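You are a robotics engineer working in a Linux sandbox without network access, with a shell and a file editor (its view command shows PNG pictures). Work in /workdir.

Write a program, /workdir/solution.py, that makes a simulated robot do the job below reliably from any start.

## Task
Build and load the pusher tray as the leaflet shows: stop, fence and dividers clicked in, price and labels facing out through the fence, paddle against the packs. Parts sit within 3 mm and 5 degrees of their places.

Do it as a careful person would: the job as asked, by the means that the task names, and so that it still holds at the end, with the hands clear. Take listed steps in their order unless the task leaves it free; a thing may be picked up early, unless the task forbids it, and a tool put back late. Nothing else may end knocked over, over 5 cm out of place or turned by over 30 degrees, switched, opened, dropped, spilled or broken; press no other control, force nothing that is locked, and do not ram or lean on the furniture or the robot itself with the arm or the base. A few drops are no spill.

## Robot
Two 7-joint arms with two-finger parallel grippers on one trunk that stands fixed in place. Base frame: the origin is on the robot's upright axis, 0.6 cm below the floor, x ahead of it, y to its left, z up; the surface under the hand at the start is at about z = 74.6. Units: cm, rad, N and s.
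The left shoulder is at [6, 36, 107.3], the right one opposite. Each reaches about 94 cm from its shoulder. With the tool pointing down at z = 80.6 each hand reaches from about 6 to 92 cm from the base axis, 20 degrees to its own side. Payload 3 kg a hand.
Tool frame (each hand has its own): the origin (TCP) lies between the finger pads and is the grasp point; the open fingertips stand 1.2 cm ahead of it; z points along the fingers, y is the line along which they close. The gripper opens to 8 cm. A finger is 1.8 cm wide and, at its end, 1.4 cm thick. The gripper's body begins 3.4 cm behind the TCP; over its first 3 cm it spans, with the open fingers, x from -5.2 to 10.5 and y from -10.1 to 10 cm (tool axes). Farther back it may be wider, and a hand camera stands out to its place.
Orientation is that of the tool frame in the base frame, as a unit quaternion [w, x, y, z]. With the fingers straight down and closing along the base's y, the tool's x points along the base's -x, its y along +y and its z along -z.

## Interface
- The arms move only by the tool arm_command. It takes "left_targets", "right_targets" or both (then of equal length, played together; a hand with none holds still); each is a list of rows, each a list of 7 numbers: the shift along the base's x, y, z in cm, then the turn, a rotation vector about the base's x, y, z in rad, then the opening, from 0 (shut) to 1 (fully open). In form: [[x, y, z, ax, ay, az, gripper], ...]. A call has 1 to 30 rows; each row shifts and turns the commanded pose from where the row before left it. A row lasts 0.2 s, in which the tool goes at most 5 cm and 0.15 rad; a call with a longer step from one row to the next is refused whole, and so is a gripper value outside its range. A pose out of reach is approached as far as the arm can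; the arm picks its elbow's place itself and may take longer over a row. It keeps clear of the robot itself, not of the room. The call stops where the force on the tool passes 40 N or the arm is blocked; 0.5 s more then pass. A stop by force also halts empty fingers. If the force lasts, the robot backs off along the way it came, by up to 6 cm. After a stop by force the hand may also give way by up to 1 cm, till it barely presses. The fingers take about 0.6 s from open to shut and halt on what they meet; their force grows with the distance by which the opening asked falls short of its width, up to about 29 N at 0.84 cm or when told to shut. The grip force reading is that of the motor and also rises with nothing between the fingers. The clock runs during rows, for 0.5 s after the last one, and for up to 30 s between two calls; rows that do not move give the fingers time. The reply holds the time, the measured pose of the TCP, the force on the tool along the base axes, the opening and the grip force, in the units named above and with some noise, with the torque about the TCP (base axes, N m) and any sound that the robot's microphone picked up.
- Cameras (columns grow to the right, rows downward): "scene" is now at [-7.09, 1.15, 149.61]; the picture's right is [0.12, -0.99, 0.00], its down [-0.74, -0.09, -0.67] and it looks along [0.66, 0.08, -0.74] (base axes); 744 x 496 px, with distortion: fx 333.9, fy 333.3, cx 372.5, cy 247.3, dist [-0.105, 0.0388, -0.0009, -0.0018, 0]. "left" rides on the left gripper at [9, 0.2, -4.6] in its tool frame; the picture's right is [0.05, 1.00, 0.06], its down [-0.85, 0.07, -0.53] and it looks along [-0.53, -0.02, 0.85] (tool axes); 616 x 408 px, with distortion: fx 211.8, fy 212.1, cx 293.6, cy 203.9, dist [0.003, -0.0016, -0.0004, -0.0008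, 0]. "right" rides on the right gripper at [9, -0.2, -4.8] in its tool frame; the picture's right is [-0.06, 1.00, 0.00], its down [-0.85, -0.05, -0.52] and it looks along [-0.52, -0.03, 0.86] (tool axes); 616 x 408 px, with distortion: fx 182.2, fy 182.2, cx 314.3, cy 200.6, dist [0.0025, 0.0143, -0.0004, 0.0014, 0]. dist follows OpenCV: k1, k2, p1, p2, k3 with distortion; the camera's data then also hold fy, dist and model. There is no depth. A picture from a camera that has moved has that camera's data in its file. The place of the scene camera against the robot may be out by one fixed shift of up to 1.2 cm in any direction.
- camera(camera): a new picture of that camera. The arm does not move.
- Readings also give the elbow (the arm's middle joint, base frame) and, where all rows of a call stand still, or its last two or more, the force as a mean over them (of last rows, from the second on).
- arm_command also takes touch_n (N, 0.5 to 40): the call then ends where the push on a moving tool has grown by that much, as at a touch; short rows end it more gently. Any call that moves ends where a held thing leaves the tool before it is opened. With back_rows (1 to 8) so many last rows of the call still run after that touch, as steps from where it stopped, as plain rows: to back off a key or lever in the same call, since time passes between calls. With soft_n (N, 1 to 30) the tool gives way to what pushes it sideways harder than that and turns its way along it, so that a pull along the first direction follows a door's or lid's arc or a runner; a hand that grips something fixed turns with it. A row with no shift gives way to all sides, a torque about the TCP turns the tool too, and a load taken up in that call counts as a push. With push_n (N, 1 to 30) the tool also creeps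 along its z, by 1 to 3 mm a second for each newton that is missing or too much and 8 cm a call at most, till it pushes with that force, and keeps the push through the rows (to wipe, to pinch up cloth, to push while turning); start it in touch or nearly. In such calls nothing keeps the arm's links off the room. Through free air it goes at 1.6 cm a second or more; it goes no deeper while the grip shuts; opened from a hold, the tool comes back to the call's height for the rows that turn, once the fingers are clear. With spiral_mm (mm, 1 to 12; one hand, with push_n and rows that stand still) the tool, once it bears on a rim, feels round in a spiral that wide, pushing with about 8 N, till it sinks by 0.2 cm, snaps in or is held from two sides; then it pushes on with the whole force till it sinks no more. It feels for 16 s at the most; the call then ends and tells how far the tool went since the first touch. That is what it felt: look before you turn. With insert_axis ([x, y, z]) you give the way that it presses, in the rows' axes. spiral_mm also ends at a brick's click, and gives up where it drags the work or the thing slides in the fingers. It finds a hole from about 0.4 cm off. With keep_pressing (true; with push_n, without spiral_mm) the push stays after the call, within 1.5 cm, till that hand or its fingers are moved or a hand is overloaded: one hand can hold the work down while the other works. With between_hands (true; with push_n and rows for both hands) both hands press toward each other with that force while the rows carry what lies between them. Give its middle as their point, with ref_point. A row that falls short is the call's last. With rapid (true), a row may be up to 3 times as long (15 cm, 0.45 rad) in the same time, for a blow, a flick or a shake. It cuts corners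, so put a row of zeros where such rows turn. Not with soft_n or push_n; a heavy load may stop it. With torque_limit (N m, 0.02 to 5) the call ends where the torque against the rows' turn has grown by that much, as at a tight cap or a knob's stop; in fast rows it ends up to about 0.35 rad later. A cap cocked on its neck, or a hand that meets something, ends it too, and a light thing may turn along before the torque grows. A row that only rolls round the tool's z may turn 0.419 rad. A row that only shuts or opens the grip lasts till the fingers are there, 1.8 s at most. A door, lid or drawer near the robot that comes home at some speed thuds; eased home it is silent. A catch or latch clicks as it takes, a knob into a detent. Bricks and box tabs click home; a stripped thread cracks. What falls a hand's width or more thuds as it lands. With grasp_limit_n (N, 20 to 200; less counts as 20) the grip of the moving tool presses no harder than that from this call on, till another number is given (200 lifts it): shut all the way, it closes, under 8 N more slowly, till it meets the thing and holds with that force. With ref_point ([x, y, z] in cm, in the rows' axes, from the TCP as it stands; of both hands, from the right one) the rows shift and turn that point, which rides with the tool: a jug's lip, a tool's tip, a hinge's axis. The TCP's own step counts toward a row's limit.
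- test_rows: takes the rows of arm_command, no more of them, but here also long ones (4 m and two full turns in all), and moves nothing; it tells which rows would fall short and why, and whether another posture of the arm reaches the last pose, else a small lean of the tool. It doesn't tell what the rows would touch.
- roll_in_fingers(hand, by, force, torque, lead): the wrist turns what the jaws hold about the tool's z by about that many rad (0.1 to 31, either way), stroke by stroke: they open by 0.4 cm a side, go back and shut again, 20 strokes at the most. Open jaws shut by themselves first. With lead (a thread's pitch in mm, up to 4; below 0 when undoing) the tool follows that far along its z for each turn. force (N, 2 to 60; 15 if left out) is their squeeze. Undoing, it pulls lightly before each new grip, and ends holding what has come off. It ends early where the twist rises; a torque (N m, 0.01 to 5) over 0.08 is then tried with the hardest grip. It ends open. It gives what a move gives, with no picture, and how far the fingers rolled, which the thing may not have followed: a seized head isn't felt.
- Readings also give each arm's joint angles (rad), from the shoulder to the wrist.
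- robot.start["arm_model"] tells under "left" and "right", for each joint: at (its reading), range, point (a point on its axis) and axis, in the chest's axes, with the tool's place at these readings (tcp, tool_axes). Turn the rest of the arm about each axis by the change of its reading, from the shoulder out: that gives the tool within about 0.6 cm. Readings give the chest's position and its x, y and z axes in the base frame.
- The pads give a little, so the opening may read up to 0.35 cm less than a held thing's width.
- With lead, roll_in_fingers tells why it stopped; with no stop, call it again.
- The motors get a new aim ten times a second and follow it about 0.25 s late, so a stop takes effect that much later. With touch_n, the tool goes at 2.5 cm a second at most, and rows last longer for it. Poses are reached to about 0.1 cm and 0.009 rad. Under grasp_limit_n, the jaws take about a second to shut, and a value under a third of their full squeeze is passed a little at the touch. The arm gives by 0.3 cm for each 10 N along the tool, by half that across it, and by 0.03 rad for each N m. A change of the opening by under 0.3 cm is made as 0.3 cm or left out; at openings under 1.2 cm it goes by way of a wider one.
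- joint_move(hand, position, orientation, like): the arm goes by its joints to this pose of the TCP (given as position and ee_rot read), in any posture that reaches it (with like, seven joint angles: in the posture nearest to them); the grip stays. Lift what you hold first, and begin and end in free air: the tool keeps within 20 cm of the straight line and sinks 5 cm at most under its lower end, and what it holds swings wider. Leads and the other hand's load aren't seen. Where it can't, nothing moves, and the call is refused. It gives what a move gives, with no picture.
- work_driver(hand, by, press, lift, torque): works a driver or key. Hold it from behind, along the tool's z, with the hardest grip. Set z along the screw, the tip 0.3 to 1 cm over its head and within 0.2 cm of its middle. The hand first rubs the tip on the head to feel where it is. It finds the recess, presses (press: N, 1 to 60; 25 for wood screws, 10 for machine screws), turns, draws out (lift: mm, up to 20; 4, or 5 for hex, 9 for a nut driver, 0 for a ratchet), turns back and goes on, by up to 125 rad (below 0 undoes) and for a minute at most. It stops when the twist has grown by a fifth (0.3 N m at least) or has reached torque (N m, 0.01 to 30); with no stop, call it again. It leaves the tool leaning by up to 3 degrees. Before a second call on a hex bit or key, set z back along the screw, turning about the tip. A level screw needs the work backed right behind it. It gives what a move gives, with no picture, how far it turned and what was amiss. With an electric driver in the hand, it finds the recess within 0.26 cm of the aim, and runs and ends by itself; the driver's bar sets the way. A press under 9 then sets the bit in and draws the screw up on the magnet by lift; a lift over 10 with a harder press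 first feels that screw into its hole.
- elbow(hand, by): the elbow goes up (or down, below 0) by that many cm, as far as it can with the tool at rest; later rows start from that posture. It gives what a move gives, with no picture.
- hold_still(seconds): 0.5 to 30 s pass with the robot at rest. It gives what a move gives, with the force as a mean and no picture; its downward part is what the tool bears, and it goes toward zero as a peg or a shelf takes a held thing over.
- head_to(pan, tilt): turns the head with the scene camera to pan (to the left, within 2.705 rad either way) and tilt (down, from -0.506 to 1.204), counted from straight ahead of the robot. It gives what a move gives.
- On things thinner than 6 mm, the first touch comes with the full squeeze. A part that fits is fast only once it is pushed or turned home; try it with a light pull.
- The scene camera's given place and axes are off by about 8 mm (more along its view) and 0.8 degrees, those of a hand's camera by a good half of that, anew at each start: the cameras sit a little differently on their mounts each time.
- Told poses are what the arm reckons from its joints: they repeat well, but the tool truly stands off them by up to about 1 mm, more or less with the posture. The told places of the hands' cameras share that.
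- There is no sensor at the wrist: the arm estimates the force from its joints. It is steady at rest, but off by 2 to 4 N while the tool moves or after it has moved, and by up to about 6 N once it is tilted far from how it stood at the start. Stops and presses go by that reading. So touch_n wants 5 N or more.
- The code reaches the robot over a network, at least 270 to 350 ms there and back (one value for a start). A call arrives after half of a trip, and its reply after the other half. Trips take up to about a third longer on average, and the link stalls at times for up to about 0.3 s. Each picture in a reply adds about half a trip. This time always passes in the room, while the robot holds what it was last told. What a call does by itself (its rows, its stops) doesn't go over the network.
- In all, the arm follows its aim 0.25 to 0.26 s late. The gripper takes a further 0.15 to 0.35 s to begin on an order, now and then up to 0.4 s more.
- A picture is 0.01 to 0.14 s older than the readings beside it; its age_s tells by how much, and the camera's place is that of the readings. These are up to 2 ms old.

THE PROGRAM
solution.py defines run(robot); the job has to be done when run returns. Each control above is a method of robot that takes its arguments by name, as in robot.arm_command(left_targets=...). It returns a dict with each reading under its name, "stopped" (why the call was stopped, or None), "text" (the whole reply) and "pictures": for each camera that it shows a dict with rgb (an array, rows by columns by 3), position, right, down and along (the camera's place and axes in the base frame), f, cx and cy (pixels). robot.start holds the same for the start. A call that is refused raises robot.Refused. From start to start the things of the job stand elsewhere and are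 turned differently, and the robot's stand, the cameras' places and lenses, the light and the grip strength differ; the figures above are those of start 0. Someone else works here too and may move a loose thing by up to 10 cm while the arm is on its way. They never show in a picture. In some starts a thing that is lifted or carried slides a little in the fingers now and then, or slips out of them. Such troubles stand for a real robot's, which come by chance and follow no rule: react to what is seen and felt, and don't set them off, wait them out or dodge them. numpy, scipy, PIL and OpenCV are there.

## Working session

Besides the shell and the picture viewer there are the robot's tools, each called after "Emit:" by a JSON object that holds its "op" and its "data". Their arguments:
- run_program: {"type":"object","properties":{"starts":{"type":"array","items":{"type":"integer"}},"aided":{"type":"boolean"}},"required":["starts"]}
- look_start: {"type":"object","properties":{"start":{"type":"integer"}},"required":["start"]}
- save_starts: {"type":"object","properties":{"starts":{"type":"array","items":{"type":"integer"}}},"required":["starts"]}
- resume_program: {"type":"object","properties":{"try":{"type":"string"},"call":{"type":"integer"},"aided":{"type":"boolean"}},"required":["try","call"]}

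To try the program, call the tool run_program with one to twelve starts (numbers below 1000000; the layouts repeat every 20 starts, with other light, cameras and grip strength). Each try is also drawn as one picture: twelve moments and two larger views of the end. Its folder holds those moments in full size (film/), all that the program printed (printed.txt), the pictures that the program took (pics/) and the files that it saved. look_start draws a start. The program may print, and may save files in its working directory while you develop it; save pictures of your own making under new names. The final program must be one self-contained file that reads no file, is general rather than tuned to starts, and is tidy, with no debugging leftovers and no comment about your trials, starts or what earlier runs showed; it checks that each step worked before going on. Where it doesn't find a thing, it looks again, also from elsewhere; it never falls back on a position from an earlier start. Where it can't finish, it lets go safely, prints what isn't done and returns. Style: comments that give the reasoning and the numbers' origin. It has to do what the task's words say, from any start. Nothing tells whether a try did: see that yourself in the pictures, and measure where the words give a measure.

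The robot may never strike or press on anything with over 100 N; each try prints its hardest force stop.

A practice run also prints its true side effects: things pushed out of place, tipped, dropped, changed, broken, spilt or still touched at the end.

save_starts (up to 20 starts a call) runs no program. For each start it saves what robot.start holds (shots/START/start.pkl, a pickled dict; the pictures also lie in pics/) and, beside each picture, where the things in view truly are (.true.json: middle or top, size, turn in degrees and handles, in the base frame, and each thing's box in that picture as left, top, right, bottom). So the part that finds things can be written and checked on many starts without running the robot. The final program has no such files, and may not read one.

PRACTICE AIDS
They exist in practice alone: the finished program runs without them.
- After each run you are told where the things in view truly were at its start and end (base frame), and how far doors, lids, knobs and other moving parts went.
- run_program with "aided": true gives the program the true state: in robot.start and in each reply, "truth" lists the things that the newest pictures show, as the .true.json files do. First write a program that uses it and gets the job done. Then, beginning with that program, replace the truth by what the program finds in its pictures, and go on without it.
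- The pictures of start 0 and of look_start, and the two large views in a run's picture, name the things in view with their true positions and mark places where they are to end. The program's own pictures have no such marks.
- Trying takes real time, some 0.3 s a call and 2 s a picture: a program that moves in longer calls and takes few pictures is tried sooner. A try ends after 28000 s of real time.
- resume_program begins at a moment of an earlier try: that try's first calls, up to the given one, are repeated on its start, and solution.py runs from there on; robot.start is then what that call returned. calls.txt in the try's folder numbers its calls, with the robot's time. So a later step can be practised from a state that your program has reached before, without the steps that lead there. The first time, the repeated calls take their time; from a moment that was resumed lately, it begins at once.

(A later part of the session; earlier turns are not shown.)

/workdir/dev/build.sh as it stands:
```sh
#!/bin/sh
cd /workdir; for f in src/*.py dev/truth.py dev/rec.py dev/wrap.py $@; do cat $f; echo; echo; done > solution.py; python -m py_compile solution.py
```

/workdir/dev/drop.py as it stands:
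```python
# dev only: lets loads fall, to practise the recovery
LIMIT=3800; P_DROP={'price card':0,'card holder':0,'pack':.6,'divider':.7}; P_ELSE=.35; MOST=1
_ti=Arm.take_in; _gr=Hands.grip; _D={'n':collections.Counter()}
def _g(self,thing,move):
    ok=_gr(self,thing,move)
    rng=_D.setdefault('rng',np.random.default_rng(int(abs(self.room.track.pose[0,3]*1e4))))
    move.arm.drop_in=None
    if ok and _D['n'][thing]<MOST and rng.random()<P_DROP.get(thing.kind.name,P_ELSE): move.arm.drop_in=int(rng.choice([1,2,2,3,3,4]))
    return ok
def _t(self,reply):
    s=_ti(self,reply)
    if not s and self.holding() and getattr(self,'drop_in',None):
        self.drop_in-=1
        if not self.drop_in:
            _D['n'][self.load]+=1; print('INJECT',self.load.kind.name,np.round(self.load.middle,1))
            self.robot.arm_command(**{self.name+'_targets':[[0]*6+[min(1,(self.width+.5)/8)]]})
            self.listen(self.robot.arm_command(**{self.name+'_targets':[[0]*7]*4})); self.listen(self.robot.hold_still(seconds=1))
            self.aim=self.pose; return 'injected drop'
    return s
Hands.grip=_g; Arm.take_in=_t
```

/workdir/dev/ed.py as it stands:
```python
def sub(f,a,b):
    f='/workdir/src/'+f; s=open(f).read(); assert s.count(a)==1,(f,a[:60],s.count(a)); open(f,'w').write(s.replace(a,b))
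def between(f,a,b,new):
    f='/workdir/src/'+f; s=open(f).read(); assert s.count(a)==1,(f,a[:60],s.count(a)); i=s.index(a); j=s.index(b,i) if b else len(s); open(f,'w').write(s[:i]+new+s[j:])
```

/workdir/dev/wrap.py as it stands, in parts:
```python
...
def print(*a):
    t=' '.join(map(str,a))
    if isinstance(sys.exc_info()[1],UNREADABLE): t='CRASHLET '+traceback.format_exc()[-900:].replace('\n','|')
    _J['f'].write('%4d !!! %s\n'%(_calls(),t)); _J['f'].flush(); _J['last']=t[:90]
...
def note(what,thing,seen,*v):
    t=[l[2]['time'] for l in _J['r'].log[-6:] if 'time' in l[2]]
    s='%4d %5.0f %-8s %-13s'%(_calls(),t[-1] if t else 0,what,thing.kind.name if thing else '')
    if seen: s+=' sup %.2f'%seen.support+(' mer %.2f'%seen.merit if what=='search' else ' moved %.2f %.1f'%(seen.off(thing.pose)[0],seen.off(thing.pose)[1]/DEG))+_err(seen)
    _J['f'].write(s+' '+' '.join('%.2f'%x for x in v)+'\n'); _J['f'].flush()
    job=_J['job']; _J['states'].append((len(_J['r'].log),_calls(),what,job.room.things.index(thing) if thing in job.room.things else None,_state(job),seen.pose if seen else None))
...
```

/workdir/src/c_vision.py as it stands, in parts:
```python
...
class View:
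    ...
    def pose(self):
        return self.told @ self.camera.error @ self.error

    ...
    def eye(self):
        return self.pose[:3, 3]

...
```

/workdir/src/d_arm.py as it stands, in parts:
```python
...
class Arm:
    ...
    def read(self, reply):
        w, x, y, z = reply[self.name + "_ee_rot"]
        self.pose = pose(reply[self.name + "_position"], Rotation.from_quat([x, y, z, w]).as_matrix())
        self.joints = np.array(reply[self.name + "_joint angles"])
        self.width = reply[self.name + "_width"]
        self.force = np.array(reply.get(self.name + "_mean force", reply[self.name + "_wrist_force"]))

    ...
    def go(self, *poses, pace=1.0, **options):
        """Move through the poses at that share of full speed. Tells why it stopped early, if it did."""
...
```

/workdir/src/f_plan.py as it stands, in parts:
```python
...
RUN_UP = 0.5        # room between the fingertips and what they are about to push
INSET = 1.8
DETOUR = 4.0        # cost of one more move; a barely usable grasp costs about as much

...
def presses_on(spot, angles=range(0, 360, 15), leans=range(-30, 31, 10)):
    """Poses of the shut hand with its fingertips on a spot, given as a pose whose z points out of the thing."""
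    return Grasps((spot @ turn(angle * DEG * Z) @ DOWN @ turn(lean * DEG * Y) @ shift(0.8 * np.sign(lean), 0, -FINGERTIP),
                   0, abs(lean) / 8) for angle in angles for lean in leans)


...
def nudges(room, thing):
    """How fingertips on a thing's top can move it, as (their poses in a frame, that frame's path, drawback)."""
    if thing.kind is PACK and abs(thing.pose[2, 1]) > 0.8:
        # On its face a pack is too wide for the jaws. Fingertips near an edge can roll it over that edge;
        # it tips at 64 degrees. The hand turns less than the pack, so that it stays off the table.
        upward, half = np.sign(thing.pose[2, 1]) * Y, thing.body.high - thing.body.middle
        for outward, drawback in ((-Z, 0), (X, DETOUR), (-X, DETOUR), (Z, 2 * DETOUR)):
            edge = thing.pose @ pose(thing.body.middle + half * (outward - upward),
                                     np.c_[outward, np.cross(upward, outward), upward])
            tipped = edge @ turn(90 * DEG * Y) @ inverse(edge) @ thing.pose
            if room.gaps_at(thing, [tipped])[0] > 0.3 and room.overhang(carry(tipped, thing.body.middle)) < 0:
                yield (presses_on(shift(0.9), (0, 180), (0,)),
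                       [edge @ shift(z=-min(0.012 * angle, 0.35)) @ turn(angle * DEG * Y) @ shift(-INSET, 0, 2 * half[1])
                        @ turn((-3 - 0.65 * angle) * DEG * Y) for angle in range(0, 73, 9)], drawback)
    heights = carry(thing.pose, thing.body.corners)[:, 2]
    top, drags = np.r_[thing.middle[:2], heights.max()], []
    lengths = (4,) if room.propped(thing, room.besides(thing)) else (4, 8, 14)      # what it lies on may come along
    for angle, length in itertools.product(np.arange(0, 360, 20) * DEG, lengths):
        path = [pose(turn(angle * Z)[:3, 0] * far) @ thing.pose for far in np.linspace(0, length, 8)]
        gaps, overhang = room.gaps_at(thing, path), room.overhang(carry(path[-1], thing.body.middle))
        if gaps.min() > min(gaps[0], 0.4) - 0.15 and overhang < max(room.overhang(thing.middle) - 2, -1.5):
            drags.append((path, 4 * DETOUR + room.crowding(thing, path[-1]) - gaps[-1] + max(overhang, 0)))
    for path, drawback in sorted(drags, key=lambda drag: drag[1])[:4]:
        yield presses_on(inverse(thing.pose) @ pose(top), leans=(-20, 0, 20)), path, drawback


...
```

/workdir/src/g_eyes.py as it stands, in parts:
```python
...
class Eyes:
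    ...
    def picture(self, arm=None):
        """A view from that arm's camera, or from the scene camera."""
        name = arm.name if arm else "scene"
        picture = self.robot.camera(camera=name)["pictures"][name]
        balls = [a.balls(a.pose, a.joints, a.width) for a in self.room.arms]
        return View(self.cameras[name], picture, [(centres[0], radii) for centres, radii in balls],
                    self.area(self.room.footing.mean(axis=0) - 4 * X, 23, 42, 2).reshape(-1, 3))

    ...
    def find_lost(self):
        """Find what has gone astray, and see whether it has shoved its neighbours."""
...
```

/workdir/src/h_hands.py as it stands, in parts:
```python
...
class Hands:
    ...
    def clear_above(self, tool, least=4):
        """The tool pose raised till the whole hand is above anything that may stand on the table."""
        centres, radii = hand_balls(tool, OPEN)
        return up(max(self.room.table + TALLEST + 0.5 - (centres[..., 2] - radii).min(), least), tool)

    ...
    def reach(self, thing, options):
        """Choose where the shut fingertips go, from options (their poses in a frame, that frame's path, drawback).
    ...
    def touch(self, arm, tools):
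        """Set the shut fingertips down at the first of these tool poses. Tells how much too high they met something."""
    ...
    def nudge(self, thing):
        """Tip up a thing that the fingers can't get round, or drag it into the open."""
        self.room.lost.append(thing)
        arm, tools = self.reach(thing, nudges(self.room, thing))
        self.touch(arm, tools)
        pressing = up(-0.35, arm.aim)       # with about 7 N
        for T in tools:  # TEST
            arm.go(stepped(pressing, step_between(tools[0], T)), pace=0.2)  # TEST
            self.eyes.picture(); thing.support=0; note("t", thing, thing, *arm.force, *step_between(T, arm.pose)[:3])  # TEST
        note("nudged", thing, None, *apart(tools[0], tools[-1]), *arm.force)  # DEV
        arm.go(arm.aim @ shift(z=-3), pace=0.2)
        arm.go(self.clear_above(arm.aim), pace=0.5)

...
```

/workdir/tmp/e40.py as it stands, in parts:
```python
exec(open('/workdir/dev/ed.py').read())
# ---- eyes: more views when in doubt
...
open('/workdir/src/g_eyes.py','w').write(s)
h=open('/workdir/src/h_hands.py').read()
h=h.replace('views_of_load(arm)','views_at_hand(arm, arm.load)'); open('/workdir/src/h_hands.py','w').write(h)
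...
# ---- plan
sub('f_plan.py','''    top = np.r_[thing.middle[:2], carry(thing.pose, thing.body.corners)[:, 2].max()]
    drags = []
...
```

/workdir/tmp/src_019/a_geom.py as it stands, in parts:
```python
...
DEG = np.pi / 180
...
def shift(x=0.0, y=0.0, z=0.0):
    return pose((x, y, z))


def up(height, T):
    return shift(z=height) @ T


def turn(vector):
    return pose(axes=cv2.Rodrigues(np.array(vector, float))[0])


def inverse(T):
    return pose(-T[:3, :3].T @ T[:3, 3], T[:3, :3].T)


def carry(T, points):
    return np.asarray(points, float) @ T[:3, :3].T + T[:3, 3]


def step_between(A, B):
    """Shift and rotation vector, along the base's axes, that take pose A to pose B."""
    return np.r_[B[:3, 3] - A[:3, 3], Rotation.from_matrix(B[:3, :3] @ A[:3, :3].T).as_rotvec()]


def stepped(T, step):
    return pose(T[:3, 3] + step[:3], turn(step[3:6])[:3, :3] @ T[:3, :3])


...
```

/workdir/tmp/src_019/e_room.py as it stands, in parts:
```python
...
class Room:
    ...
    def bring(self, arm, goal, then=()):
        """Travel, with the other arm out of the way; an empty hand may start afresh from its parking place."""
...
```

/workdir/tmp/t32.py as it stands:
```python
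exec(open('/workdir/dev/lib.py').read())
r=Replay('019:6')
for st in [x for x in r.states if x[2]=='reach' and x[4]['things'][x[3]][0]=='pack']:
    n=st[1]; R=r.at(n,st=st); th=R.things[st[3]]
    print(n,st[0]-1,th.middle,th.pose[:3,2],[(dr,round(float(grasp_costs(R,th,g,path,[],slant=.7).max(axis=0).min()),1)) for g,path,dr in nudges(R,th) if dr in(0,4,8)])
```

```bash
cd /workdir && cat > tmp/e.py <<'E'
exec(open('/workdir/dev/ed.py').read())
sub('f_plan.py','''[edge @ shift(z=-min(0.012 * angle, 0.35)) @ turn(angle * DEG * Y) @ shift(-INSET, 0, 2 * half[1])
                        @ turn((-3 - 0.65 * angle) * DEG * Y) for angle in range(0, 73, 9)], drawback)''','''[edge @ shift(-0.7) @ turn(angle * DEG * Y) @ shift(0.7 - INSET, 0, 2 * half[1])
                        @ turn((-3 - 0.65 * angle) * DEG * Y) for angle in range(0, 73, 6)], drawback)''')
sub('f_plan.py',', (Z, 2 * DETOUR)):','):')
between('h_hands.py','        pressing = up(-0.35, arm.aim)','        note("nudged"','''        start, depth = arm.aim, 0.2
        for T in tools:
            if arm.go(up(-depth, stepped(start, step_between(tools[0], T))), pace=0.3):
                break
            depth = min(depth + (4.5 - arm.force[2]) / 35, 0.6)
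            self.eyes.picture(); thing.support=0; note("t", thing, thing, depth, arm.force[2], step_between(T, arm.pose)[2])  # TEST
''')
E
python tmp/e.py; python dev/mkres.py 019:6 303 'for i in (1.3,1.5):
    globals()["INSET"]=i
    if abs(thing.pose[2,1])>.8: hands.nudge(thing); eyes.find_lost(); print("done")' && sh dev/build.sh tmp/res.py
```

```text
resume at call 316
```

Emit:
{"op": "resume_program", "data": {"try": "019_start6", "call": 316, "aided": true}}

```text
start 6: the program ran to its end; ended at 811 s after 86 calls; force stops 0; side effects: none; picture: runs/026_start6/film.png
truly, at the start (base frame, cm): pusher track middle [56.0, 1.2, 75.1], turned -81.0 degrees; pusher paddle middle [59.6, -26.7, 77.9], turned 53.0 degrees; coil spring middle [45.4, -30.8, 76.2], turned 90.0 degrees; sprout price card middle [52.7, 25.9, 77.4], turned -92.0 degrees; slim sprout pack middle [60.3, 24.8, 79.1], turned 93.0 degrees; slim sprout pack middle [34.5, -29.5, 79.1], turned -90.0 degrees; slim sprout pack middle [53.0, 39.8, 79.1], turned -60.0 degrees; rear stop middle [59.2, -36.0, 74.9], turned 40.0 degrees; clear fence middle [36.3, 19.7, 74.7], turned 153.0 degrees; lane divider middle [37.0, -9.1, 76.9], turned -95.0 degrees; lane divider middle [43.7, -0.3, 76.9], turned -85.0 degrees; spring holder middle [45.4, -30.8, 74.9], turned -90.0 degrees; card holder middle [52.5, 25.9, 74.9], turned -92.0 degrees; leaflet middle [81.0, 5.5, 87.1], turned -93.0 degrees
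truly, at the end (base frame, cm): pusher track middle [56.0, 1.2, 75.1], turned -81.0 degrees; pusher paddle middle [56.6, -2.2, 79.2], turned -80.0 degrees; coil spring middle [56.8, -3.2, 78.1], turned 100.0 degrees; sprout price card middle [52.7, 25.9, 77.4], turned -92.0 degrees; slim sprout pack middle [60.3, 24.8, 79.1], turned 93.0 degrees; slim sprout pack middle [61.7, -21.9, 76.5], turned 76.0 degrees; slim sprout pack middle [53.0, 39.8, 79.1], turned -60.0 degrees; rear stop middle [60.5, -34.8, 74.9], turned 39.0 degrees; clear fence middle [53.6, 15.8, 77.1], turned 99.0 degrees; lane divider middle [37.0, -9.1, 76.9], turned -95.0 degrees; lane divider middle [43.7, -0.3, 76.9], turned -85.0 degrees; spring holder middle [45.5, -30.8, 74.9], turned -90.0 degrees; leaflet middle [81.9, 5.3, 87.1], turned -91.0 degrees
done
```

```bash
cd /workdir && d=$(ls -d runs/*_start6 | tail -1); echo $d; cut -c1-200 $d/notes.txt | sed 's/  */ /g; s/sup 0.00 moved 0.00 0.0//' | grep -v confirm
```

```text
runs/026_start6
 0 683 reach pack 4.89
 5 696 touch 0.03 -0.03 0.02
 7 696 t pack  err(-0.11 0.18 0.02|180 t90) 0.19 4.90 0.01
 9 698 t pack  err(0.09 0.68 0.02|179 t90) 0.22 3.50 -0.01
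 11 700 t pack  err(0.09 1.18 0.02|180 t90) 0.22 4.50 0.00
 13 701 t pack  err(0.09 1.48 -0.18|180 t90) 0.15 6.70 0.10
 15 702 t pack  err(0.19 1.78 -0.58|180 t90) 0.05 8.10 0.24
 17 704 t pack  err(0.19 2.08 -0.88|180 t90) -0.09 9.40 0.41
 19 706 t pack  err(0.29 2.48 -1.28|180 t91) -0.20 8.40 0.56
 21 707 t pack  err(0.39 2.88 -1.48|180 t91) -0.33 9.00 0.70
 23 709 t pack  err(-0.01 0.88 0.02|179 t90) -0.20 -0.10 0.35
 25 710 t pack  err(-0.01 0.88 0.02|179 t90) -0.09 0.70 0.21
 27 712 t pack  err(-0.01 0.88 0.02|179 t90) 0.05 -0.30 0.04
 29 713 t pack  err(-0.01 0.88 0.02|179 t90) 0.17 0.10 -0.02
 31 715 t pack  err(-0.01 0.88 0.02|179 t90) 0.30 0.00 -0.18
 31 715 nudged pack 6.45 0.44 -0.80 0.70 0.00
 42 732 search pack sup 0.64 mer 0.83 err(-0.04 0.15 0.01|180 t90) 
 42 !!! done
 42 732 reach pack 4.92
 47 774 touch 0.04 0.04 0.03
 49 776 t pack  err(-0.04 0.15 0.01|180 t90) 0.14 6.60 0.02
 51 777 t pack  err(0.06 0.65 0.01|180 t90) 0.14 4.60 -0.04
 53 779 t pack  err(0.16 1.15 0.01|180 t90) 0.14 4.40 -0.03
 55 780 t pack  err(0.26 1.65 0.01|180 t90) 0.10 5.80 0.07
 57 782 t pack  err(0.26 1.85 -0.39|180 t90) -0.04 9.50 0.19
 59 783 t pack  err(0.36 2.15 -0.69|180 t90) -0.11 6.80 0.39
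 61 785 t pack  err(0.46 2.45 -0.99|180 t90) -0.27 10.20 0.58
 63 786 t pack  err(0.46 2.85 -1.29|180 t91) -0.47 11.70 0.77
 65 788 t pack  err(0.56 3.25 -1.49|180 t91) -0.66 11.00 0.99
 67 789 t pack  err(0.06 0.65 -0.39|179 t90) -0.57 1.50 0.67
 69 791 t pack  err(0.16 1.15 0.01|179 t90) -0.46 0.50 0.61
 71 792 t pack  err(0.16 1.15 0.01|179 t90) -0.34 0.40 0.47
 73 794 t pack  err(0.16 1.15 0.01|179 t90) -0.24 0.80 0.37
 73 794 nudged pack 6.47 0.44 -1.60 0.70 0.80
 84 810 search pack sup 0.63 mer 0.82 err(-0.02 0.12 0.01|180 t90) 
 84 !!! done
 84 810 END 83.93
```

```bash
cd /workdir && cat > tmp/e.py <<'E'
exec(open('/workdir/dev/ed.py').read())
sub('f_plan.py','turn((-3 - 0.65 * angle) * DEG * Y)','turn((6 - 0.75 * angle) * DEG * Y)')
sub('h_hands.py','        for T in tools:\n','        for number, T in enumerate(tools):\n')
sub('h_hands.py','(4.5 - arm.force[2]) / 35','(max(6 - number, 2.5) - arm.force[2]) / 30')
E
python tmp/e.py; python dev/mkres.py 019:6 303 'for i in (1.6,2.0):
    globals()["INSET"]=i
    if abs(thing.pose[2,1])>.8: hands.nudge(thing); eyes.find_lost(); print("done")' && sh dev/build.sh tmp/res.py
```

```text
resume at call 316
```

Emit:
{"op": "resume_program", "data": {"try": "019_start6", "call": 316, "aided": true}}

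```text
start 6: the program ran to its end; ended at 811 s after 86 calls; force stops 0; side effects: none; picture: runs/027_start6/film.png
truly, at the start (base frame, cm): pusher track middle [56.0, 1.2, 75.1], turned -81.0 degrees; pusher paddle middle [59.6, -26.7, 77.9], turned 53.0 degrees; coil spring middle [45.4, -30.8, 76.2], turned 90.0 degrees; sprout price card middle [52.7, 25.9, 77.4], turned -92.0 degrees; slim sprout pack middle [60.3, 24.8, 79.1], turned 93.0 degrees; slim sprout pack middle [34.5, -29.5, 79.1], turned -90.0 degrees; slim sprout pack middle [53.0, 39.8, 79.1], turned -60.0 degrees; rear stop middle [59.2, -36.0, 74.9], turned 40.0 degrees; clear fence middle [36.3, 19.7, 74.7], turned 153.0 degrees; lane divider middle [37.0, -9.1, 76.9], turned -95.0 degrees; lane divider middle [43.7, -0.3, 76.9], turned -85.0 degrees; spring holder middle [45.4, -30.8, 74.9], turned -90.0 degrees; card holder middle [52.5, 25.9, 74.9], turned -92.0 degrees; leaflet middle [81.0, 5.5, 87.1], turned -93.0 degrees
truly, at the end (base frame, cm): pusher track middle [56.0, 1.2, 75.1], turned -81.0 degrees; pusher paddle middle [56.6, -2.2, 79.2], turned -80.0 degrees; coil spring middle [56.8, -3.2, 78.1], turned 100.0 degrees; sprout price card middle [52.7, 25.9, 77.4], turned -92.0 degrees; slim sprout pack middle [60.3, 24.8, 79.1], turned 93.0 degrees; slim sprout pack middle [61.6, -23.5, 76.5], turned 79.0 degrees; slim sprout pack middle [53.0, 39.8, 79.1], turned -60.0 degrees; rear stop middle [60.5, -34.8, 74.9], turned 39.0 degrees; clear fence middle [53.6, 15.8, 77.1], turned 99.0 degrees; lane divider middle [37.0, -9.1, 76.9], turned -95.0 degrees; lane divider middle [43.7, -0.3, 76.9], turned -85.0 degrees; spring holder middle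 [45.5, -30.8, 74.9], turned -90.0 degrees; leaflet middle [81.9, 5.3, 87.1], turned -91.0 degrees
done
```

```bash
cd /workdir && d=$(ls -d runs/*_start6 | tail -1); echo $d; cut -c1-200 $d/notes.txt | sed 's/  */ /g; s/sup 0.00 moved 0.00 0.0//' | grep -v confirm
```

```text
runs/027_start6
 0 683 reach pack 4.95
 5 696 touch 0.06 -0.00 0.14
 7 697 t pack  err(-0.11 -0.02 0.02|180 t90) 0.27 4.00 0.11
 9 698 t pack  err(-0.01 0.28 -0.28|180 t90) 0.34 2.90 0.08
 11 700 t pack  err(-0.01 0.48 -0.58|180 t90) 0.28 5.80 0.04
 13 701 t pack  err(0.09 0.88 -0.98|180 t90) 0.18 5.90 0.09
 15 703 t pack  err(0.09 1.28 -1.28|180 t91) 0.13 3.90 0.10
 17 704 t pack  err(0.19 1.78 -1.58|180 t91) 0.09 3.70 0.11
 19 706 t pack  err(0.29 2.18 -1.78|180 t91) 0.07 3.30 0.17
 21 707 t pack  err(0.19 1.78 0.02|177 t90) 0.14 0.20 0.05
 23 709 t pack  err(0.19 1.78 0.02|177 t90) 0.21 0.40 -0.01
 25 710 t pack  err(0.19 1.78 0.02|177 t90) 0.31 -0.30 -0.09
 27 712 t pack  err(0.19 1.78 0.02|177 t90) 0.38 0.40 -0.19
 29 713 t pack  err(0.19 1.78 0.02|177 t90) 0.46 0.00 -0.21
 31 715 t pack  err(0.19 1.78 0.02|177 t90) 0.55 -0.30 -0.32
 31 715 nudged pack 6.30 0.31 -0.80 0.40 -0.30
 42 732 search pack sup 0.60 mer 0.81 err(0.02 0.10 0.03|179 t90) 
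 42 !!! done
 42 732 reach pack 5.03
 47 774 touch -0.05 0.05 0.19
 49 775 t pack  err(-0.08 0.10 0.03|179 t90) 0.22 5.40 0.18
 51 777 t pack  err(-0.08 0.50 -0.17|179 t90) 0.24 4.40 0.12
 53 778 t pack  err(0.02 1.10 0.03|179 t90) 0.24 4.00 0.08
 55 780 t pack  err(0.12 1.40 -0.27|179 t90) 0.15 5.80 0.10
 57 781 t pack  err(0.22 1.80 -0.67|179 t90) 0.12 3.20 0.16
 59 783 t pack  err(0.22 2.00 -0.87|179 t90) 0.02 5.70 0.23
 61 784 t pack  err(0.32 2.40 -1.17|179 t91) -0.16 7.80 0.41
 63 786 t pack  err(0.32 2.80 -1.47|180 t91) -0.33 7.70 0.57
 65 787 t pack  err(0.42 3.20 -1.67|180 t91) -0.46 6.30 0.74
 67 789 t pack  err(0.02 1.20 -0.07|179 t90) -0.37 -0.20 0.69
 69 790 t pack  err(0.12 1.80 0.03|179 t90) -0.29 0.20 0.59
 71 792 t pack  err(0.12 1.80 0.03|179 t90) -0.20 -0.30 0.43
 73 794 t pack  err(0.12 1.80 0.03|179 t90) -0.12 0.10 0.40
 73 794 nudged pack 6.38 0.31 -1.80 0.00 0.10
 84 810 search pack sup 0.58 mer 0.80 err(-0.03 0.10 0.02|180 t90) 
 84 !!! done
 84 810 END 83.79
```

```bash
cd /workdir && cat > tmp/e.py <<'E'
exec(open('/workdir/dev/ed.py').read())
sub('h_hands.py','enumerate(tools):','enumerate(tools[:7]):')
sub('h_hands.py','(max(6 - number, 2.5) - arm.force[2]) / 30','(5 - arm.force[2]) / 30')
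sub('h_hands.py','''        note("nudged"''','''        arm.go(*[stepped(arm.aim, step_between(tools[6], T) * [HS, HS, 1, 1, 1, 1]) for T in tools[7:]], pace=PC)
        self.eyes.picture(); thing.support=0; note("t", thing, thing, depth, arm.force[2])  # TEST
        note("nudged"''')
E
python tmp/e.py; python dev/mkres.py 019:6 303 'for i,h,p in ((1.6,.5,.3),(1.7,0.1,.3),(1.6,.3,.07)):
    globals().update(INSET=i,HS=h,PC=p)
    if abs(thing.pose[2,1])>.8: hands.nudge(thing); eyes.find_lost(); print("done")' && sh dev/build.sh tmp/res.py
```

```text
resume at call 316
```

Emit:
{"op": "resume_program", "data": {"try": "019_start6", "call": 316, "aided": true}}

```text
start 6: the program ran to its end; ended at 798 s after 67 calls; force stops 0; side effects: none; picture: runs/028_start6/film.png
truly, at the start (base frame, cm): pusher track middle [56.0, 1.2, 75.1], turned -81.0 degrees; pusher paddle middle [59.6, -26.7, 77.9], turned 53.0 degrees; coil spring middle [45.4, -30.8, 76.2], turned 90.0 degrees; sprout price card middle [52.7, 25.9, 77.4], turned -92.0 degrees; slim sprout pack middle [60.3, 24.8, 79.1], turned 93.0 degrees; slim sprout pack middle [34.5, -29.5, 79.1], turned -90.0 degrees; slim sprout pack middle [53.0, 39.8, 79.1], turned -60.0 degrees; rear stop middle [59.2, -36.0, 74.9], turned 40.0 degrees; clear fence middle [36.3, 19.7, 74.7], turned 153.0 degrees; lane divider middle [37.0, -9.1, 76.9], turned -95.0 degrees; lane divider middle [43.7, -0.3, 76.9], turned -85.0 degrees; spring holder middle [45.4, -30.8, 74.9], turned -90.0 degrees; card holder middle [52.5, 25.9, 74.9], turned -92.0 degrees; leaflet middle [81.0, 5.5, 87.1], turned -93.0 degrees
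truly, at the end (base frame, cm): pusher track middle [56.0, 1.2, 75.1], turned -81.0 degrees; pusher paddle middle [56.6, -2.2, 79.2], turned -80.0 degrees; coil spring middle [56.7, -3.2, 78.1], turned 100.0 degrees; sprout price card middle [52.7, 25.9, 77.4], turned -92.0 degrees; slim sprout pack middle [60.3, 24.8, 79.1], turned 93.0 degrees; slim sprout pack middle [64.7, -24.5, 78.5], turned 1.0 degrees; slim sprout pack middle [53.0, 39.8, 79.1], turned -60.0 degrees; rear stop middle [60.5, -34.8, 74.9], turned 39.0 degrees; clear fence middle [53.6, 15.8, 77.1], turned 99.0 degrees; lane divider middle [37.0, -9.1, 76.9], turned -95.0 degrees; lane divider middle [43.7, -0.3, 76.9], turned -85.0 degrees; spring holder middle [45.5, -30.8, 74.9], turned -90.0 degrees; leaflet middle [81.9, 5.3, 87.1], turned -91.0 degrees
done
```

```bash
cd /workdir && d=$(ls -d runs/*_start6 | tail -1); echo $d; cut -c1-200 $d/notes.txt | sed 's/  */ /g; s/sup 0.00 moved 0.00 0.0//' | grep -v confirm
```

```text
runs/028_start6
 0 683 reach pack 4.95
 6 698 touch 0.03 -0.08 0.11
 8 699 t pack  err(-0.11 0.08 0.02|180 t90) 0.19 5.30 0.11
 10 700 t pack  err(-0.01 0.48 0.02|180 t90) 0.25 3.30 0.07
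 12 702 t pack  err(-0.01 0.78 -0.28|180 t90) 0.22 5.90 0.04
 14 703 t pack  err(0.19 1.48 0.02|180 t90) 0.18 6.20 0.14
 16 705 t pack  err(0.19 1.78 -0.38|180 t90) 0.14 6.20 0.24
 18 706 t pack  err(0.29 2.08 -0.78|180 t90) 0.06 7.40 0.34
 20 708 t pack  err(0.29 2.48 -1.08|180 t91) -0.10 9.80 0.47
 22 710 t pack  err(-2.51 1.28 0.02|169 t90) -0.10 0.80
 22 710 nudged pack 6.30 0.31 -0.90 -0.10 0.80
 33 727 search pack sup 0.57 mer 0.78 err(-0.09 0.14 0.02|180 t90) 
 33 !!! done
 33 727 reach pack 4.61
 38 766 touch 0.06 -0.01 0.17
 40 767 t pack  err(-0.09 0.14 0.02|180 t90) 0.17 5.90 0.17
 42 769 t pack  err(-0.09 0.54 0.02|180 t90) 0.18 4.80 0.14
 44 770 t pack  err(-0.09 1.14 0.02|180 t90) 0.20 4.20 0.11
 46 772 t pack  err(-0.19 1.44 -0.38|180 t90) 0.17 5.90 0.16
 48 773 t pack  err(-0.19 1.74 -0.68|180 t90) 0.16 5.40 0.23
 50 775 t pack  err(-0.19 2.04 -1.08|180 t91) 0.06 8.00 0.32
 52 776 t pack  err(-0.29 2.44 -1.38|180 t91) -0.10 9.70 0.47
 54 779 t pack  err(-0.39 3.34 -1.98|119 t93) -0.10 1.00
 54 779 nudged pack 6.31 0.31 -1.50 -0.10 1.00
 65 797 search pack sup 0.44 mer 0.68 err(0.04 0.32 0.12|178 t93) 
 65 !!! done
 65 797 END 71.56
```

```bash
cd /workdir && cat > tmp/e.py <<'E'
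exec(open('/workdir/dev/ed.py').read())
sub('f_plan.py','INSET = 1.8\n','')
between('f_plan.py','        # On its face a pack is too wide','    heights = carry(thing.pose, thing.body.corners)[:, 2]','''        # On its face a pack is too wide for the jaws. Fingertips 0.6 inside an edge, which is rounded by 0.7,
        # roll it over that edge till its foot begins to skid, at 36 degrees, and then press it upright.
        upward, half = np.sign(thing.pose[2, 1]) * Y, thing.body.high - thing.body.middle
        for outward, drawback in ((-Z, 0), (X, DETOUR), (-X, DETOUR)):
            edge = thing.pose @ pose(thing.body.middle + half * (outward - upward) - 0.7 * outward,
                                     np.c_[outward, np.cross(upward, outward), upward])
            path = [edge @ turn(angle * DEG * Y) @ shift(-0.6, 0, 2 * half[1]) @ turn((3 - 0.75 * angle) * DEG * Y)
                    for angle in range(0, 37, 9)]
            path += [up(-far, path[-1]) @ turn(4 * far * DEG * Y) for far in (0.6, 1.2, 1.8, 2.4)]
            yield presses_on(shift(0.9), (0, 180), (0,)), path, drawback
''')
between('h_hands.py','        start, depth = arm.aim, 0.2','        note("nudged"','''        arm.go(*[up(-0.3, stepped(arm.aim, step_between(tools[0], T))) for T in tools], pace=0.15)     # with about 8 N
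''')
E
python tmp/e.py; python dev/mkres.py 019:6 635 'for i in range(4):
    if abs(thing.pose[2,1])>.8: hands.nudge(thing); eyes.find_lost(); print("done")' && sh dev/build.sh tmp/res.py; python tmp/t32.py | head -6
```

```text
resume at call 667
303 316 [ 61.89 -20.02  76.52] [-0.98  0.2  -0.  ] [(0, inf), (4.0, 0.5), (4.0, inf)]
322 336 [ 64.3  -23.38  76.54] [-0.98  0.19  0.  ] [(0, inf), (4.0, 0.5), (4.0, inf)]
615 646 [ 78.16 -23.23  76.54] [-0.98  0.19 -0.  ] [(0, inf), (4.0, 0.3), (4.0, inf)]
635 667 [ 67.62 -32.21  76.51] [ 0.98 -0.19 -0.  ] [(0, 4.0), (4.0, 0.3), (4.0, 0.3)]
654 687 [ 70.57 -29.57  76.55] [-0.98  0.19 -0.  ] [(0, inf), (4.0, 0.3), (4.0, inf)]
673 707 [ 66.99 -30.94  76.53] [-0.98  0.18 -0.  ] [(0, 0.3), (4.0, 0.3), (4.0, 0.4)]
```

Emit:
{"op": "resume_program", "data": {"try": "019_start6", "call": 667, "aided": true}}

```text
start 6: the program ran to its end; ended at 1680 s after 76 calls; force stops 1, the hardest at 43 N; side effects: none; picture: runs/029_start6/film.png
truly, at the start (base frame, cm): pusher track middle [56.0, 1.2, 75.1], turned -81.0 degrees; pusher paddle middle [59.6, -26.7, 77.9], turned 53.0 degrees; coil spring middle [45.4, -30.8, 76.2], turned 90.0 degrees; sprout price card middle [52.7, 25.9, 77.4], turned -92.0 degrees; slim sprout pack middle [60.3, 24.8, 79.1], turned 93.0 degrees; slim sprout pack middle [34.5, -29.5, 79.1], turned -90.0 degrees; slim sprout pack middle [53.0, 39.8, 79.1], turned -60.0 degrees; rear stop middle [59.2, -36.0, 74.9], turned 40.0 degrees; clear fence middle [36.3, 19.7, 74.7], turned 153.0 degrees; lane divider middle [37.0, -9.1, 76.9], turned -95.0 degrees; lane divider middle [43.7, -0.3, 76.9], turned -85.0 degrees; spring holder middle [45.4, -30.8, 74.9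], turned -90.0 degrees; card holder middle [52.5, 25.9, 74.9], turned -92.0 degrees; leaflet middle [81.0, 5.5, 87.1], turned -93.0 degrees
truly, at the end (base frame, cm): pusher track middle [55.9, 1.3, 75.1], turned -80.0 degrees; pusher paddle middle [57.4, -7.6, 79.2], turned -81.0 degrees; coil spring middle [57.6, -8.3, 78.1], turned 99.0 degrees; sprout price card middle [53.4, 15.8, 79.1], turned -170.0 degrees; slim sprout pack middle [69.4, 36.4, 79.1], turned 30.0 degrees; slim sprout pack middle [71.5, -29.6, 76.5], turned 73.0 degrees; slim sprout pack middle [53.0, 39.8, 79.1], turned -60.0 degrees; rear stop middle [58.0, -11.2, 76.5], turned -80.0 degrees; clear fence middle [53.5, 15.8, 77.1], turned 99.0 degrees; lane divider middle [50.0, 1.6, 77.6], turned -80.0 degrees; lane divider middle [61.4, 3.5, 77.6], turned -80.0 degrees; spring holder middle [45.5, -30.8, 74.9], turned -90.0 degrees; leaflet middle [81.9, 5.3, 87.1], turned -91.0 degrees
done
```

```bash
cd /workdir && d=$(ls -d runs/*_start6 | tail -1); echo $d; cut -c1-200 $d/notes.txt | sed 's/  */ /g; s/sup 0.00 moved 0.00 0.0//' | grep -v confirm
```

```text
runs/029_start6
 0 1452 reach pack 4.19
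 6 1466 touch 0.02 0.03 -0.33
 7 1470 nudged pack 4.72 0.32 0.30 -0.10 1.40
 18 1488 search pack sup 0.59 mer 0.75 err(0.14 0.01 0.06|180 t90) 
 18 !!! done
 18 1488 reach pack 0.56
 23 1529 touch 0.02 -0.01 0.05
 24 1533 nudged pack 4.72 0.32 -1.30 -1.50 3.60
 36 1551 search pack sup 0.54 mer 0.76 err(0.01 0.16 0.02|180 t90) 
 36 !!! done
 36 1551 reach pack 4.67
 41 1591 touch 0.03 0.02 0.06
 42 1596 nudged pack 4.72 0.32 -0.20 -1.20 1.60
 54 1615 search pack sup 0.55 mer 0.77 err(0.05 0.17 0.01|180 t90) 
 54 !!! done
 54 1615 reach pack 4.70
 59 1658 touch 0.04 0.01 0.06
 60 1662 nudged pack 4.72 0.32 -1.40 -0.20 1.20
 72 1680 search pack sup 0.53 mer 0.74 err(0.11 0.07 0.03|180 t90) 
 72 !!! done
 72 1680 END 166.05
```

```bash
cd /workdir && cat > tmp/e.py <<'E'
exec(open('/workdir/dev/ed.py').read())
between('f_plan.py','        # On its face a pack is too wide','    heights = carry(thing.pose, thing.body.corners)[:, 2]','''        # On its face a pack is too wide for the jaws, but they can roll it over an edge till it tips, at about 60
        # degrees. It skids unless the push stays within 19 degrees of upright, so the outer finger begins, 0.3
        # inside the edge's rounding of 0.7, and the inner finger, 2.8 further in, takes over.
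        upward, half = np.sign(thing.pose[2, 1]) * Y, thing.body.high - thing.body.middle
        for outward, drawback in ((-Z, 0), (X, DETOUR), (-X, DETOUR)):
            edge, path = thing.pose @ pose(thing.body.middle + half * (outward - upward) - 0.7 * outward,
                                           np.c_[outward, np.cross(upward, outward), upward]), []
            for angle in np.arange(0, 73, 8) * DEG:
                ahead = np.clip(angle, 10 * DEG, 32 * DEG) - angle
                finger = shift(1.4 * np.sign(ahead))
                path.append(edge @ turn(angle * Y) @ shift(-1.7, 0, 2 * half[1]) @ finger @ turn(ahead * Y) @ inverse(finger))
            yield presses_on(np.eye(4), (90, 270), (0,)), path, drawback
''')
E
python tmp/e.py; cat > tmp/body.txt <<'E'
def trial(edge,split):
    room.lost.append(thing)
    opts=[o for o in nudges(room,thing) if o[2]==edge]
    try: arm,tools=hands.reach(thing,opts)
    except Trouble: room.lost.clear(); return
    hands.touch(arm,tools); P=[up(-0.3,stepped(arm.aim,step_between(tools[0],T))) for T in tools]
    for part in ([P[:3],P[3:5],P[5:7],P[7:]] if split else [P]):
        arm.go(*part,pace=.15); eyes.picture(); thing.support=0; note("t",thing,thing,arm.force[2])
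    arm.go(arm.aim@shift(z=-3),pace=.2); arm.go(hands.clear_above(arm.aim),pace=.5); eyes.find_lost()
    print("done",edge,round(abs(thing.pose[2,1]),1))
    if abs(thing.pose[2,1])<.8:
        d=thing.pose[:3,1]*[1,1,0]; d*=np.sign(d@(home-thing.middle)); a=np.arctan2(d[1],d[0])
        T=pose(np.r_[(thing.middle-4.5*d)[:2],room.table+7])@turn(a*Z)
        arm,tools=hands.reach(thing,[(presses_on(np.eye(4),(0,180),(0,)),[T,T@shift(6)],0)])
        arm.opening=0; room.bring(arm,up(5,tools[0])); arm.go(tools[0],pace=.3); arm.go(up(.5,tools[1]),pace=.6); arm.go(hands.clear_above(arm.aim)); room.lost.append(thing); eyes.find_lost()
home=thing.middle
for e,s in PLAN:
    if abs(thing.pose[2,1])>.8: trial(e,s)
E
python dev/mkres.py 019:6 635 "PLAN=((4,1),(0,1),(4,0),(0,0))
$(cat tmp/body.txt)" && sh dev/build.sh tmp/res.py; python tmp/t32.py | head -6
```

```text
resume at call 667
303 316 [ 61.89 -20.02  76.52] [-0.98  0.2  -0.  ] [(0, 0.6), (4.0, 0.9), (4.0, 0.5)]
322 336 [ 64.3  -23.38  76.54] [-0.98  0.19  0.  ] [(0, 3.5), (4.0, 0.8), (4.0, 0.5)]
615 646 [ 78.16 -23.23  76.54] [-0.98  0.19 -0.  ] [(0, inf), (4.0, 1.4), (4.0, inf)]
635 667 [ 67.62 -32.21  76.51] [ 0.98 -0.19 -0.  ] [(0, 10.0), (4.0, inf), (4.0, 0.7)]
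654 687 [ 70.57 -29.57  76.55] [-0.98  0.19 -0.  ] [(0, inf), (4.0, 0.6), (4.0, inf)]
673 707 [ 66.99 -30.94  76.53] [-0.98  0.18 -0.  ] [(0, inf), (4.0, 0.6), (4.0, 1.2)]
```

Emit:
{"op": "resume_program", "data": {"try": "019_start6", "call": 667, "aided": true}}

```text
start 6: the program ran to its end; ended at 1558 s after 45 calls; force stops 0; side effects: none; picture: runs/030_start6/film.png
truly, at the start (base frame, cm): pusher track middle [56.0, 1.2, 75.1], turned -81.0 degrees; pusher paddle middle [59.6, -26.7, 77.9], turned 53.0 degrees; coil spring middle [45.4, -30.8, 76.2], turned 90.0 degrees; sprout price card middle [52.7, 25.9, 77.4], turned -92.0 degrees; slim sprout pack middle [60.3, 24.8, 79.1], turned 93.0 degrees; slim sprout pack middle [34.5, -29.5, 79.1], turned -90.0 degrees; slim sprout pack middle [53.0, 39.8, 79.1], turned -60.0 degrees; rear stop middle [59.2, -36.0, 74.9], turned 40.0 degrees; clear fence middle [36.3, 19.7, 74.7], turned 153.0 degrees; lane divider middle [37.0, -9.1, 76.9], turned -95.0 degrees; lane divider middle [43.7, -0.3, 76.9], turned -85.0 degrees; spring holder middle [45.4, -30.8, 74.9], turned -90.0 degrees; card holder middle [52.5, 25.9, 74.9], turned -92.0 degrees; leaflet middle [81.0, 5.5, 87.1], turned -93.0 degrees
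truly, at the end (base frame, cm): pusher track middle [55.9, 1.3, 75.1], turned -80.0 degrees; pusher paddle middle [57.4, -7.6, 79.2], turned -81.0 degrees; coil spring middle [57.6, -8.3, 78.1], turned 99.0 degrees; sprout price card middle [53.4, 15.8, 79.1], turned -170.0 degrees; slim sprout pack middle [69.4, 36.4, 79.1], turned 30.0 degrees; slim sprout pack middle [67.4, -34.7, 76.5], turned 83.0 degrees; slim sprout pack middle [53.0, 39.8, 79.1], turned -60.0 degrees; rear stop middle [58.0, -11.2, 76.5], turned -80.0 degrees; clear fence middle [53.5, 15.8, 77.1], turned 99.0 degrees; lane divider middle [50.0, 1.6, 77.6], turned -80.0 degrees; lane divider middle [61.4, 3.5, 77.6], turned -80.0 degrees; spring holder middle [45.5, -30.8, 74.9], turned -90.0 degrees; leaflet middle [81.9, 5.3, 87.1], turned -91.0 degrees
done 4 1.0
```

```bash
cd /workdir && d=$(ls -d runs/*_start6 | tail -1); echo $d; cut -c1-300 $d/notes.txt | sed 's/  */ /g; s/sup 0.00 moved 0.00 0.0//' | grep -v confirm
```

```text
runs/030_start6
 0 1452 reach pack 4.95
 5 1464 touch 0.07 -0.03 0.03
 7 1466 t pack  err(0.02 0.99 -0.99|90 t90) 10.80
 9 1470 t pack  err(0.22 1.99 -1.69|90 t91) 10.80
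 11 1472 t pack  err(0.12 1.39 0.01|90 t90) 0.70
 13 1474 t pack  err(0.12 1.39 0.01|90 t90) 1.70
 24 1492 search pack sup 0.57 mer 0.74 err(0.18 0.05 0.04|180 t90) 
 24 !!! done 4 1.0
 24 1492 reach pack inf
 24 1492 reach pack 5.55
 29 1533 touch 0.06 0.01 -0.03
 32 1541 t pack  err(0.28 1.15 0.04|179 t90) 2.50
 43 1558 search pack sup 0.56 mer 0.74 err(0.25 0.09 0.03|180 t90) 
 43 !!! done 4 1.0
 43 1558 reach pack inf
 43 1558 END 77.32
```

```bash
cd /workdir && cat > tmp/e.py <<'E'
exec(open('/workdir/dev/ed.py').read())
between('f_plan.py','        # On its face a pack is too wide','    heights = carry(thing.pose, thing.body.corners)[:, 2]','''        # On its face a pack is too wide for the jaws, but fingertips can roll it over an edge till it tips, at
        # about 60 degrees. Its foot skids once the push is 19 degrees off upright. So the tips bear first with their
        # outer side, 0.3 inside the edge's rounding of 0.7, and then with their inner side; at last they go straight down.
        upward, half = np.sign(thing.pose[2, 1]) * Y, thing.body.high - thing.body.middle
        for outward, drawback in ((-Z, 0), (X, DETOUR), (-X, DETOUR)):
            edge, path = thing.pose @ pose(thing.body.middle + half * (outward - upward) - 0.7 * outward,
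                                           np.c_[outward, np.cross(upward, outward), upward]), []
            for angle in np.arange(0, 49, 8) * DEG:
                ahead = np.clip(angle, 8 * DEG, 24 * DEG) - angle
                side = shift(0.9 * np.sign(ahead))
                path.append(edge @ turn(angle * Y) @ shift(-1.2, 0, 2 * half[1]) @ side @ turn(ahead * Y) @ inverse(side))
            yield presses_on(np.eye(4), (0, 180), (0,)), path + [up(-far, path[-1]) for far in (0.7, 1.4, 2.1)], drawback
''')
E
python tmp/e.py; sh dev/build.sh tmp/res.py
```

```text
(no output)
```

Emit:
{"op": "resume_program", "data": {"try": "019_start6", "call": 667, "aided": true}}

```text
start 6: the program ran to its end; ended at 1549 s after 40 calls; force stops 0; side effects: none; picture: runs/031_start6/film.png
truly, at the start (base frame, cm): pusher track middle [56.0, 1.2, 75.1], turned -81.0 degrees; pusher paddle middle [59.6, -26.7, 77.9], turned 53.0 degrees; coil spring middle [45.4, -30.8, 76.2], turned 90.0 degrees; sprout price card middle [52.7, 25.9, 77.4], turned -92.0 degrees; slim sprout pack middle [60.3, 24.8, 79.1], turned 93.0 degrees; slim sprout pack middle [34.5, -29.5, 79.1], turned -90.0 degrees; slim sprout pack middle [53.0, 39.8, 79.1], turned -60.0 degrees; rear stop middle [59.2, -36.0, 74.9], turned 40.0 degrees; clear fence middle [36.3, 19.7, 74.7], turned 153.0 degrees; lane divider middle [37.0, -9.1, 76.9], turned -95.0 degrees; lane divider middle [43.7, -0.3, 76.9], turned -85.0 degrees; spring holder middle [45.4, -30.8, 74.9], turned -90.0 degrees; card holder middle [52.5, 25.9, 74.9], turned -92.0 degrees; leaflet middle [81.0, 5.5, 87.1], turned -93.0 degrees
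truly, at the end (base frame, cm): pusher track middle [55.9, 1.3, 75.1], turned -80.0 degrees; pusher paddle middle [57.4, -7.6, 79.2], turned -81.0 degrees; coil spring middle [57.6, -8.3, 78.1], turned 99.0 degrees; sprout price card middle [53.4, 15.8, 79.1], turned -170.0 degrees; slim sprout pack middle [69.4, 36.4, 79.1], turned 30.0 degrees; slim sprout pack middle [68.0, -30.7, 78.5], turned -12.0 degrees; slim sprout pack middle [53.0, 39.8, 79.1], turned -60.0 degrees; rear stop middle [58.0, -11.2, 76.5], turned -80.0 degrees; clear fence middle [53.5, 15.8, 77.1], turned 99.0 degrees; lane divider middle [50.0, 1.6, 77.6], turned -80.0 degrees; lane divider middle [61.4, 3.5, 77.6], turned -80.0 degrees; spring holder middle [45.5, -30.8, 74.9], turned -90.0 degrees; leaflet middle [81.9, 5.3, 87.1], turned -91.0 degrees
done 4 0.0
```

```bash
cd /workdir && d=$(ls -d runs/*_start6 | tail -1); echo $d; cut -c1-300 $d/notes.txt | sed 's/  */ /g; s/sup 0.00 moved 0.00 0.0//' | grep -v confirm
```

```text
runs/031_start6
 0 1452 reach pack 4.62
 6 1465 touch 0.05 -0.03 0.04
 8 1468 t pack  err(0.12 0.89 -0.89|90 t90) 8.80
 10 1471 t pack  err(0.22 1.99 -1.69|90 t91) 9.80
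 12 1473 t pack  err(0.42 3.19 -2.09|90 t91) 11.10
 14 1475 t pack  err(0.52 3.39 -1.99|120 t93) 1.50
 25 1493 search pack sup 0.55 mer 0.68 err(0.21 0.04 0.09|180 t93) 
 25 !!! done 4 0.0
 25 1493 reach pack 0.45
 39 1548 search pack sup 0.46 mer 0.69 err(0.15 0.34 0.12|179 t93) 
 39 1548 END 67.42
```

```bash
cd /workdir && python tmp/t32.py | head -7; sed -i 's/presses_on(np.eye(4),(0,180),(0,)),\[T,T@shift(6)\]/presses_on(turn(-20*DEG*Y),(0,180),(0,)),[up(.8,T),up(.8,T)@shift(7)]/; s/arm.go(up(.5,tools\[1\]),pace=.6)/arm.go(tools[1],pace=.8)/' tmp/body.txt; python dev/mkres.py 019:6 673 "PLAN=((0,0),(4,0),(0,0),(4,0),(0,0),(4,0))
$(cat tmp/body.txt)" && sh dev/build.sh tmp/res.py dev/drop.py; echo 'P_DROP={};P_ELSE=0' >> solution.py
```

```text
303 316 [ 61.89 -20.02  76.52] [-0.98  0.2  -0.  ] [(0, inf), (4.0, 0.5), (4.0, 0.7)]
322 336 [ 64.3  -23.38  76.54] [-0.98  0.19  0.  ] [(0, inf), (4.0, 0.5), (4.0, inf)]
615 646 [ 78.16 -23.23  76.54] [-0.98  0.19 -0.  ] [(0, inf), (4.0, 0.3), (4.0, inf)]
635 667 [ 67.62 -32.21  76.51] [ 0.98 -0.19 -0.  ] [(0, 4.7), (4.0, 0.3), (4.0, 0.4)]
654 687 [ 70.57 -29.57  76.55] [-0.98  0.19 -0.  ] [(0, inf), (4.0, 0.4), (4.0, inf)]
673 707 [ 66.99 -30.94  76.53] [-0.98  0.18 -0.  ] [(0, 0.3), (4.0, 0.4), (4.0, 0.4)]
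691 726 [ 71.15 -29.62  76.53] [-0.98  0.19 -0.  ] [(0, inf), (4.0, 0.3), (4.0, inf)]
resume at call 707
```

Emit:
{"op": "resume_program", "data": {"try": "019_start6", "call": 707, "aided": true}}

```text
start 6: the program ran to its end; ended at 2043 s after 144 calls; force stops 1, the hardest at 47 N; side effects: none; picture: runs/032_start6/film.png
truly, at the start (base frame, cm): pusher track middle [56.0, 1.2, 75.1], turned -81.0 degrees; pusher paddle middle [59.6, -26.7, 77.9], turned 53.0 degrees; coil spring middle [45.4, -30.8, 76.2], turned 90.0 degrees; sprout price card middle [52.7, 25.9, 77.4], turned -92.0 degrees; slim sprout pack middle [60.3, 24.8, 79.1], turned 93.0 degrees; slim sprout pack middle [34.5, -29.5, 79.1], turned -90.0 degrees; slim sprout pack middle [53.0, 39.8, 79.1], turned -60.0 degrees; rear stop middle [59.2, -36.0, 74.9], turned 40.0 degrees; clear fence middle [36.3, 19.7, 74.7], turned 153.0 degrees; lane divider middle [37.0, -9.1, 76.9], turned -95.0 degrees; lane divider middle [43.7, -0.3, 76.9], turned -85.0 degrees; spring holder middle [45.4, -30.8, 74.9], turned -90.0 degrees; card holder middle [52.5, 25.9, 74.9], turned -92.0 degrees; leaflet middle [81.0, 5.5, 87.1], turned -93.0 degrees
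truly, at the end (base frame, cm): pusher track middle [55.9, 1.3, 75.1], turned -80.0 degrees; pusher paddle middle [57.4, -7.6, 79.2], turned -81.0 degrees; coil spring middle [57.6, -8.3, 78.1], turned 99.0 degrees; sprout price card middle [53.4, 15.8, 79.1], turned -170.0 degrees; slim sprout pack middle [69.4, 36.4, 79.1], turned 30.0 degrees; slim sprout pack middle [71.0, -35.0, 76.5], turned -109.0 degrees; slim sprout pack middle [53.0, 39.8, 79.1], turned -60.0 degrees; rear stop middle [58.0, -11.2, 76.5], turned -80.0 degrees; clear fence middle [53.5, 15.8, 77.1], turned 99.0 degrees; lane divider middle [50.0, 1.6, 77.6], turned -80.0 degrees; lane divider middle [61.4, 3.5, 77.6], turned -80.0 degrees; spring holder middle [45.5, -30.8, 74.9], turned -90.0 degrees
done 4 0.0
```

```bash
cd /workdir && d=$(ls -d runs/*_start6 | tail -1); echo $d; cut -c1-300 $d/notes.txt | sed 's/  */ /g; s/sup 0.00 moved 0.00 0.0//' | grep -v confirm
```

```text
runs/032_start6
 0 1580 reach pack 0.54
 5 1591 touch 0.03 0.03 0.01
 7 1597 t pack  err(-4.81 0.86 0.03|180 t90) 5.80
 19 1615 search pack sup 0.56 mer 0.77 err(-0.13 0.12 0.04|180 t90) 
 19 !!! done 0 1.0
 19 1615 reach pack 4.59
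 24 1655 touch 0.01 -0.08 -0.00
 26 1661 t pack  err(0.47 3.42 -1.96|120 t93) 1.20
 38 1681 search pack sup 0.54 mer 0.66 err(0.17 -0.02 0.08|180 t93) 
 38 !!! done 4 0.0
 38 1681 reach pack 0.58
 53 1736 search pack sup 0.57 mer 0.69 err(0.23 0.16 0.03|180 t90) 
 53 1736 reach pack inf
 53 1736 reach pack 4.73
 58 1779 touch 0.01 -0.02 -0.01
 60 1785 t pack  err(0.83 3.46 -1.97|119 t93) 4.60
 72 1803 search pack sup 0.50 mer 0.67 err(0.08 0.03 0.09|180 t93) 
 72 !!! done 4 0.0
 72 1803 reach pack 0.68
 87 1857 search pack sup 0.61 mer 0.70 err(0.18 0.00 -0.02|90 t90) 
 87 1857 reach pack 4.45
 92 1898 touch 0.00 -0.02 -0.25
 94 1904 t pack  err(0.48 0.00 -0.02|90 t90) 2.10
 106 1923 search pack sup 0.67 mer 0.73 err(0.12 0.06 0.02|90 t90) 
 106 !!! done 0 1.0
 106 1923 reach pack 4.58
 111 1963 touch -0.01 0.02 0.02
 113 1968 t pack  err(0.72 3.36 -1.98|122 t93) 1.20
 125 1988 search pack sup 0.54 mer 0.65 err(0.27 0.04 0.09|180 t93) 
 125 !!! done 4 0.0
 125 1988 reach pack 0.58
 139 2042 search pack sup 0.65 mer 0.74 err(0.20 0.05 0.01|90 t90) 
 139 2042 END 314.73
```

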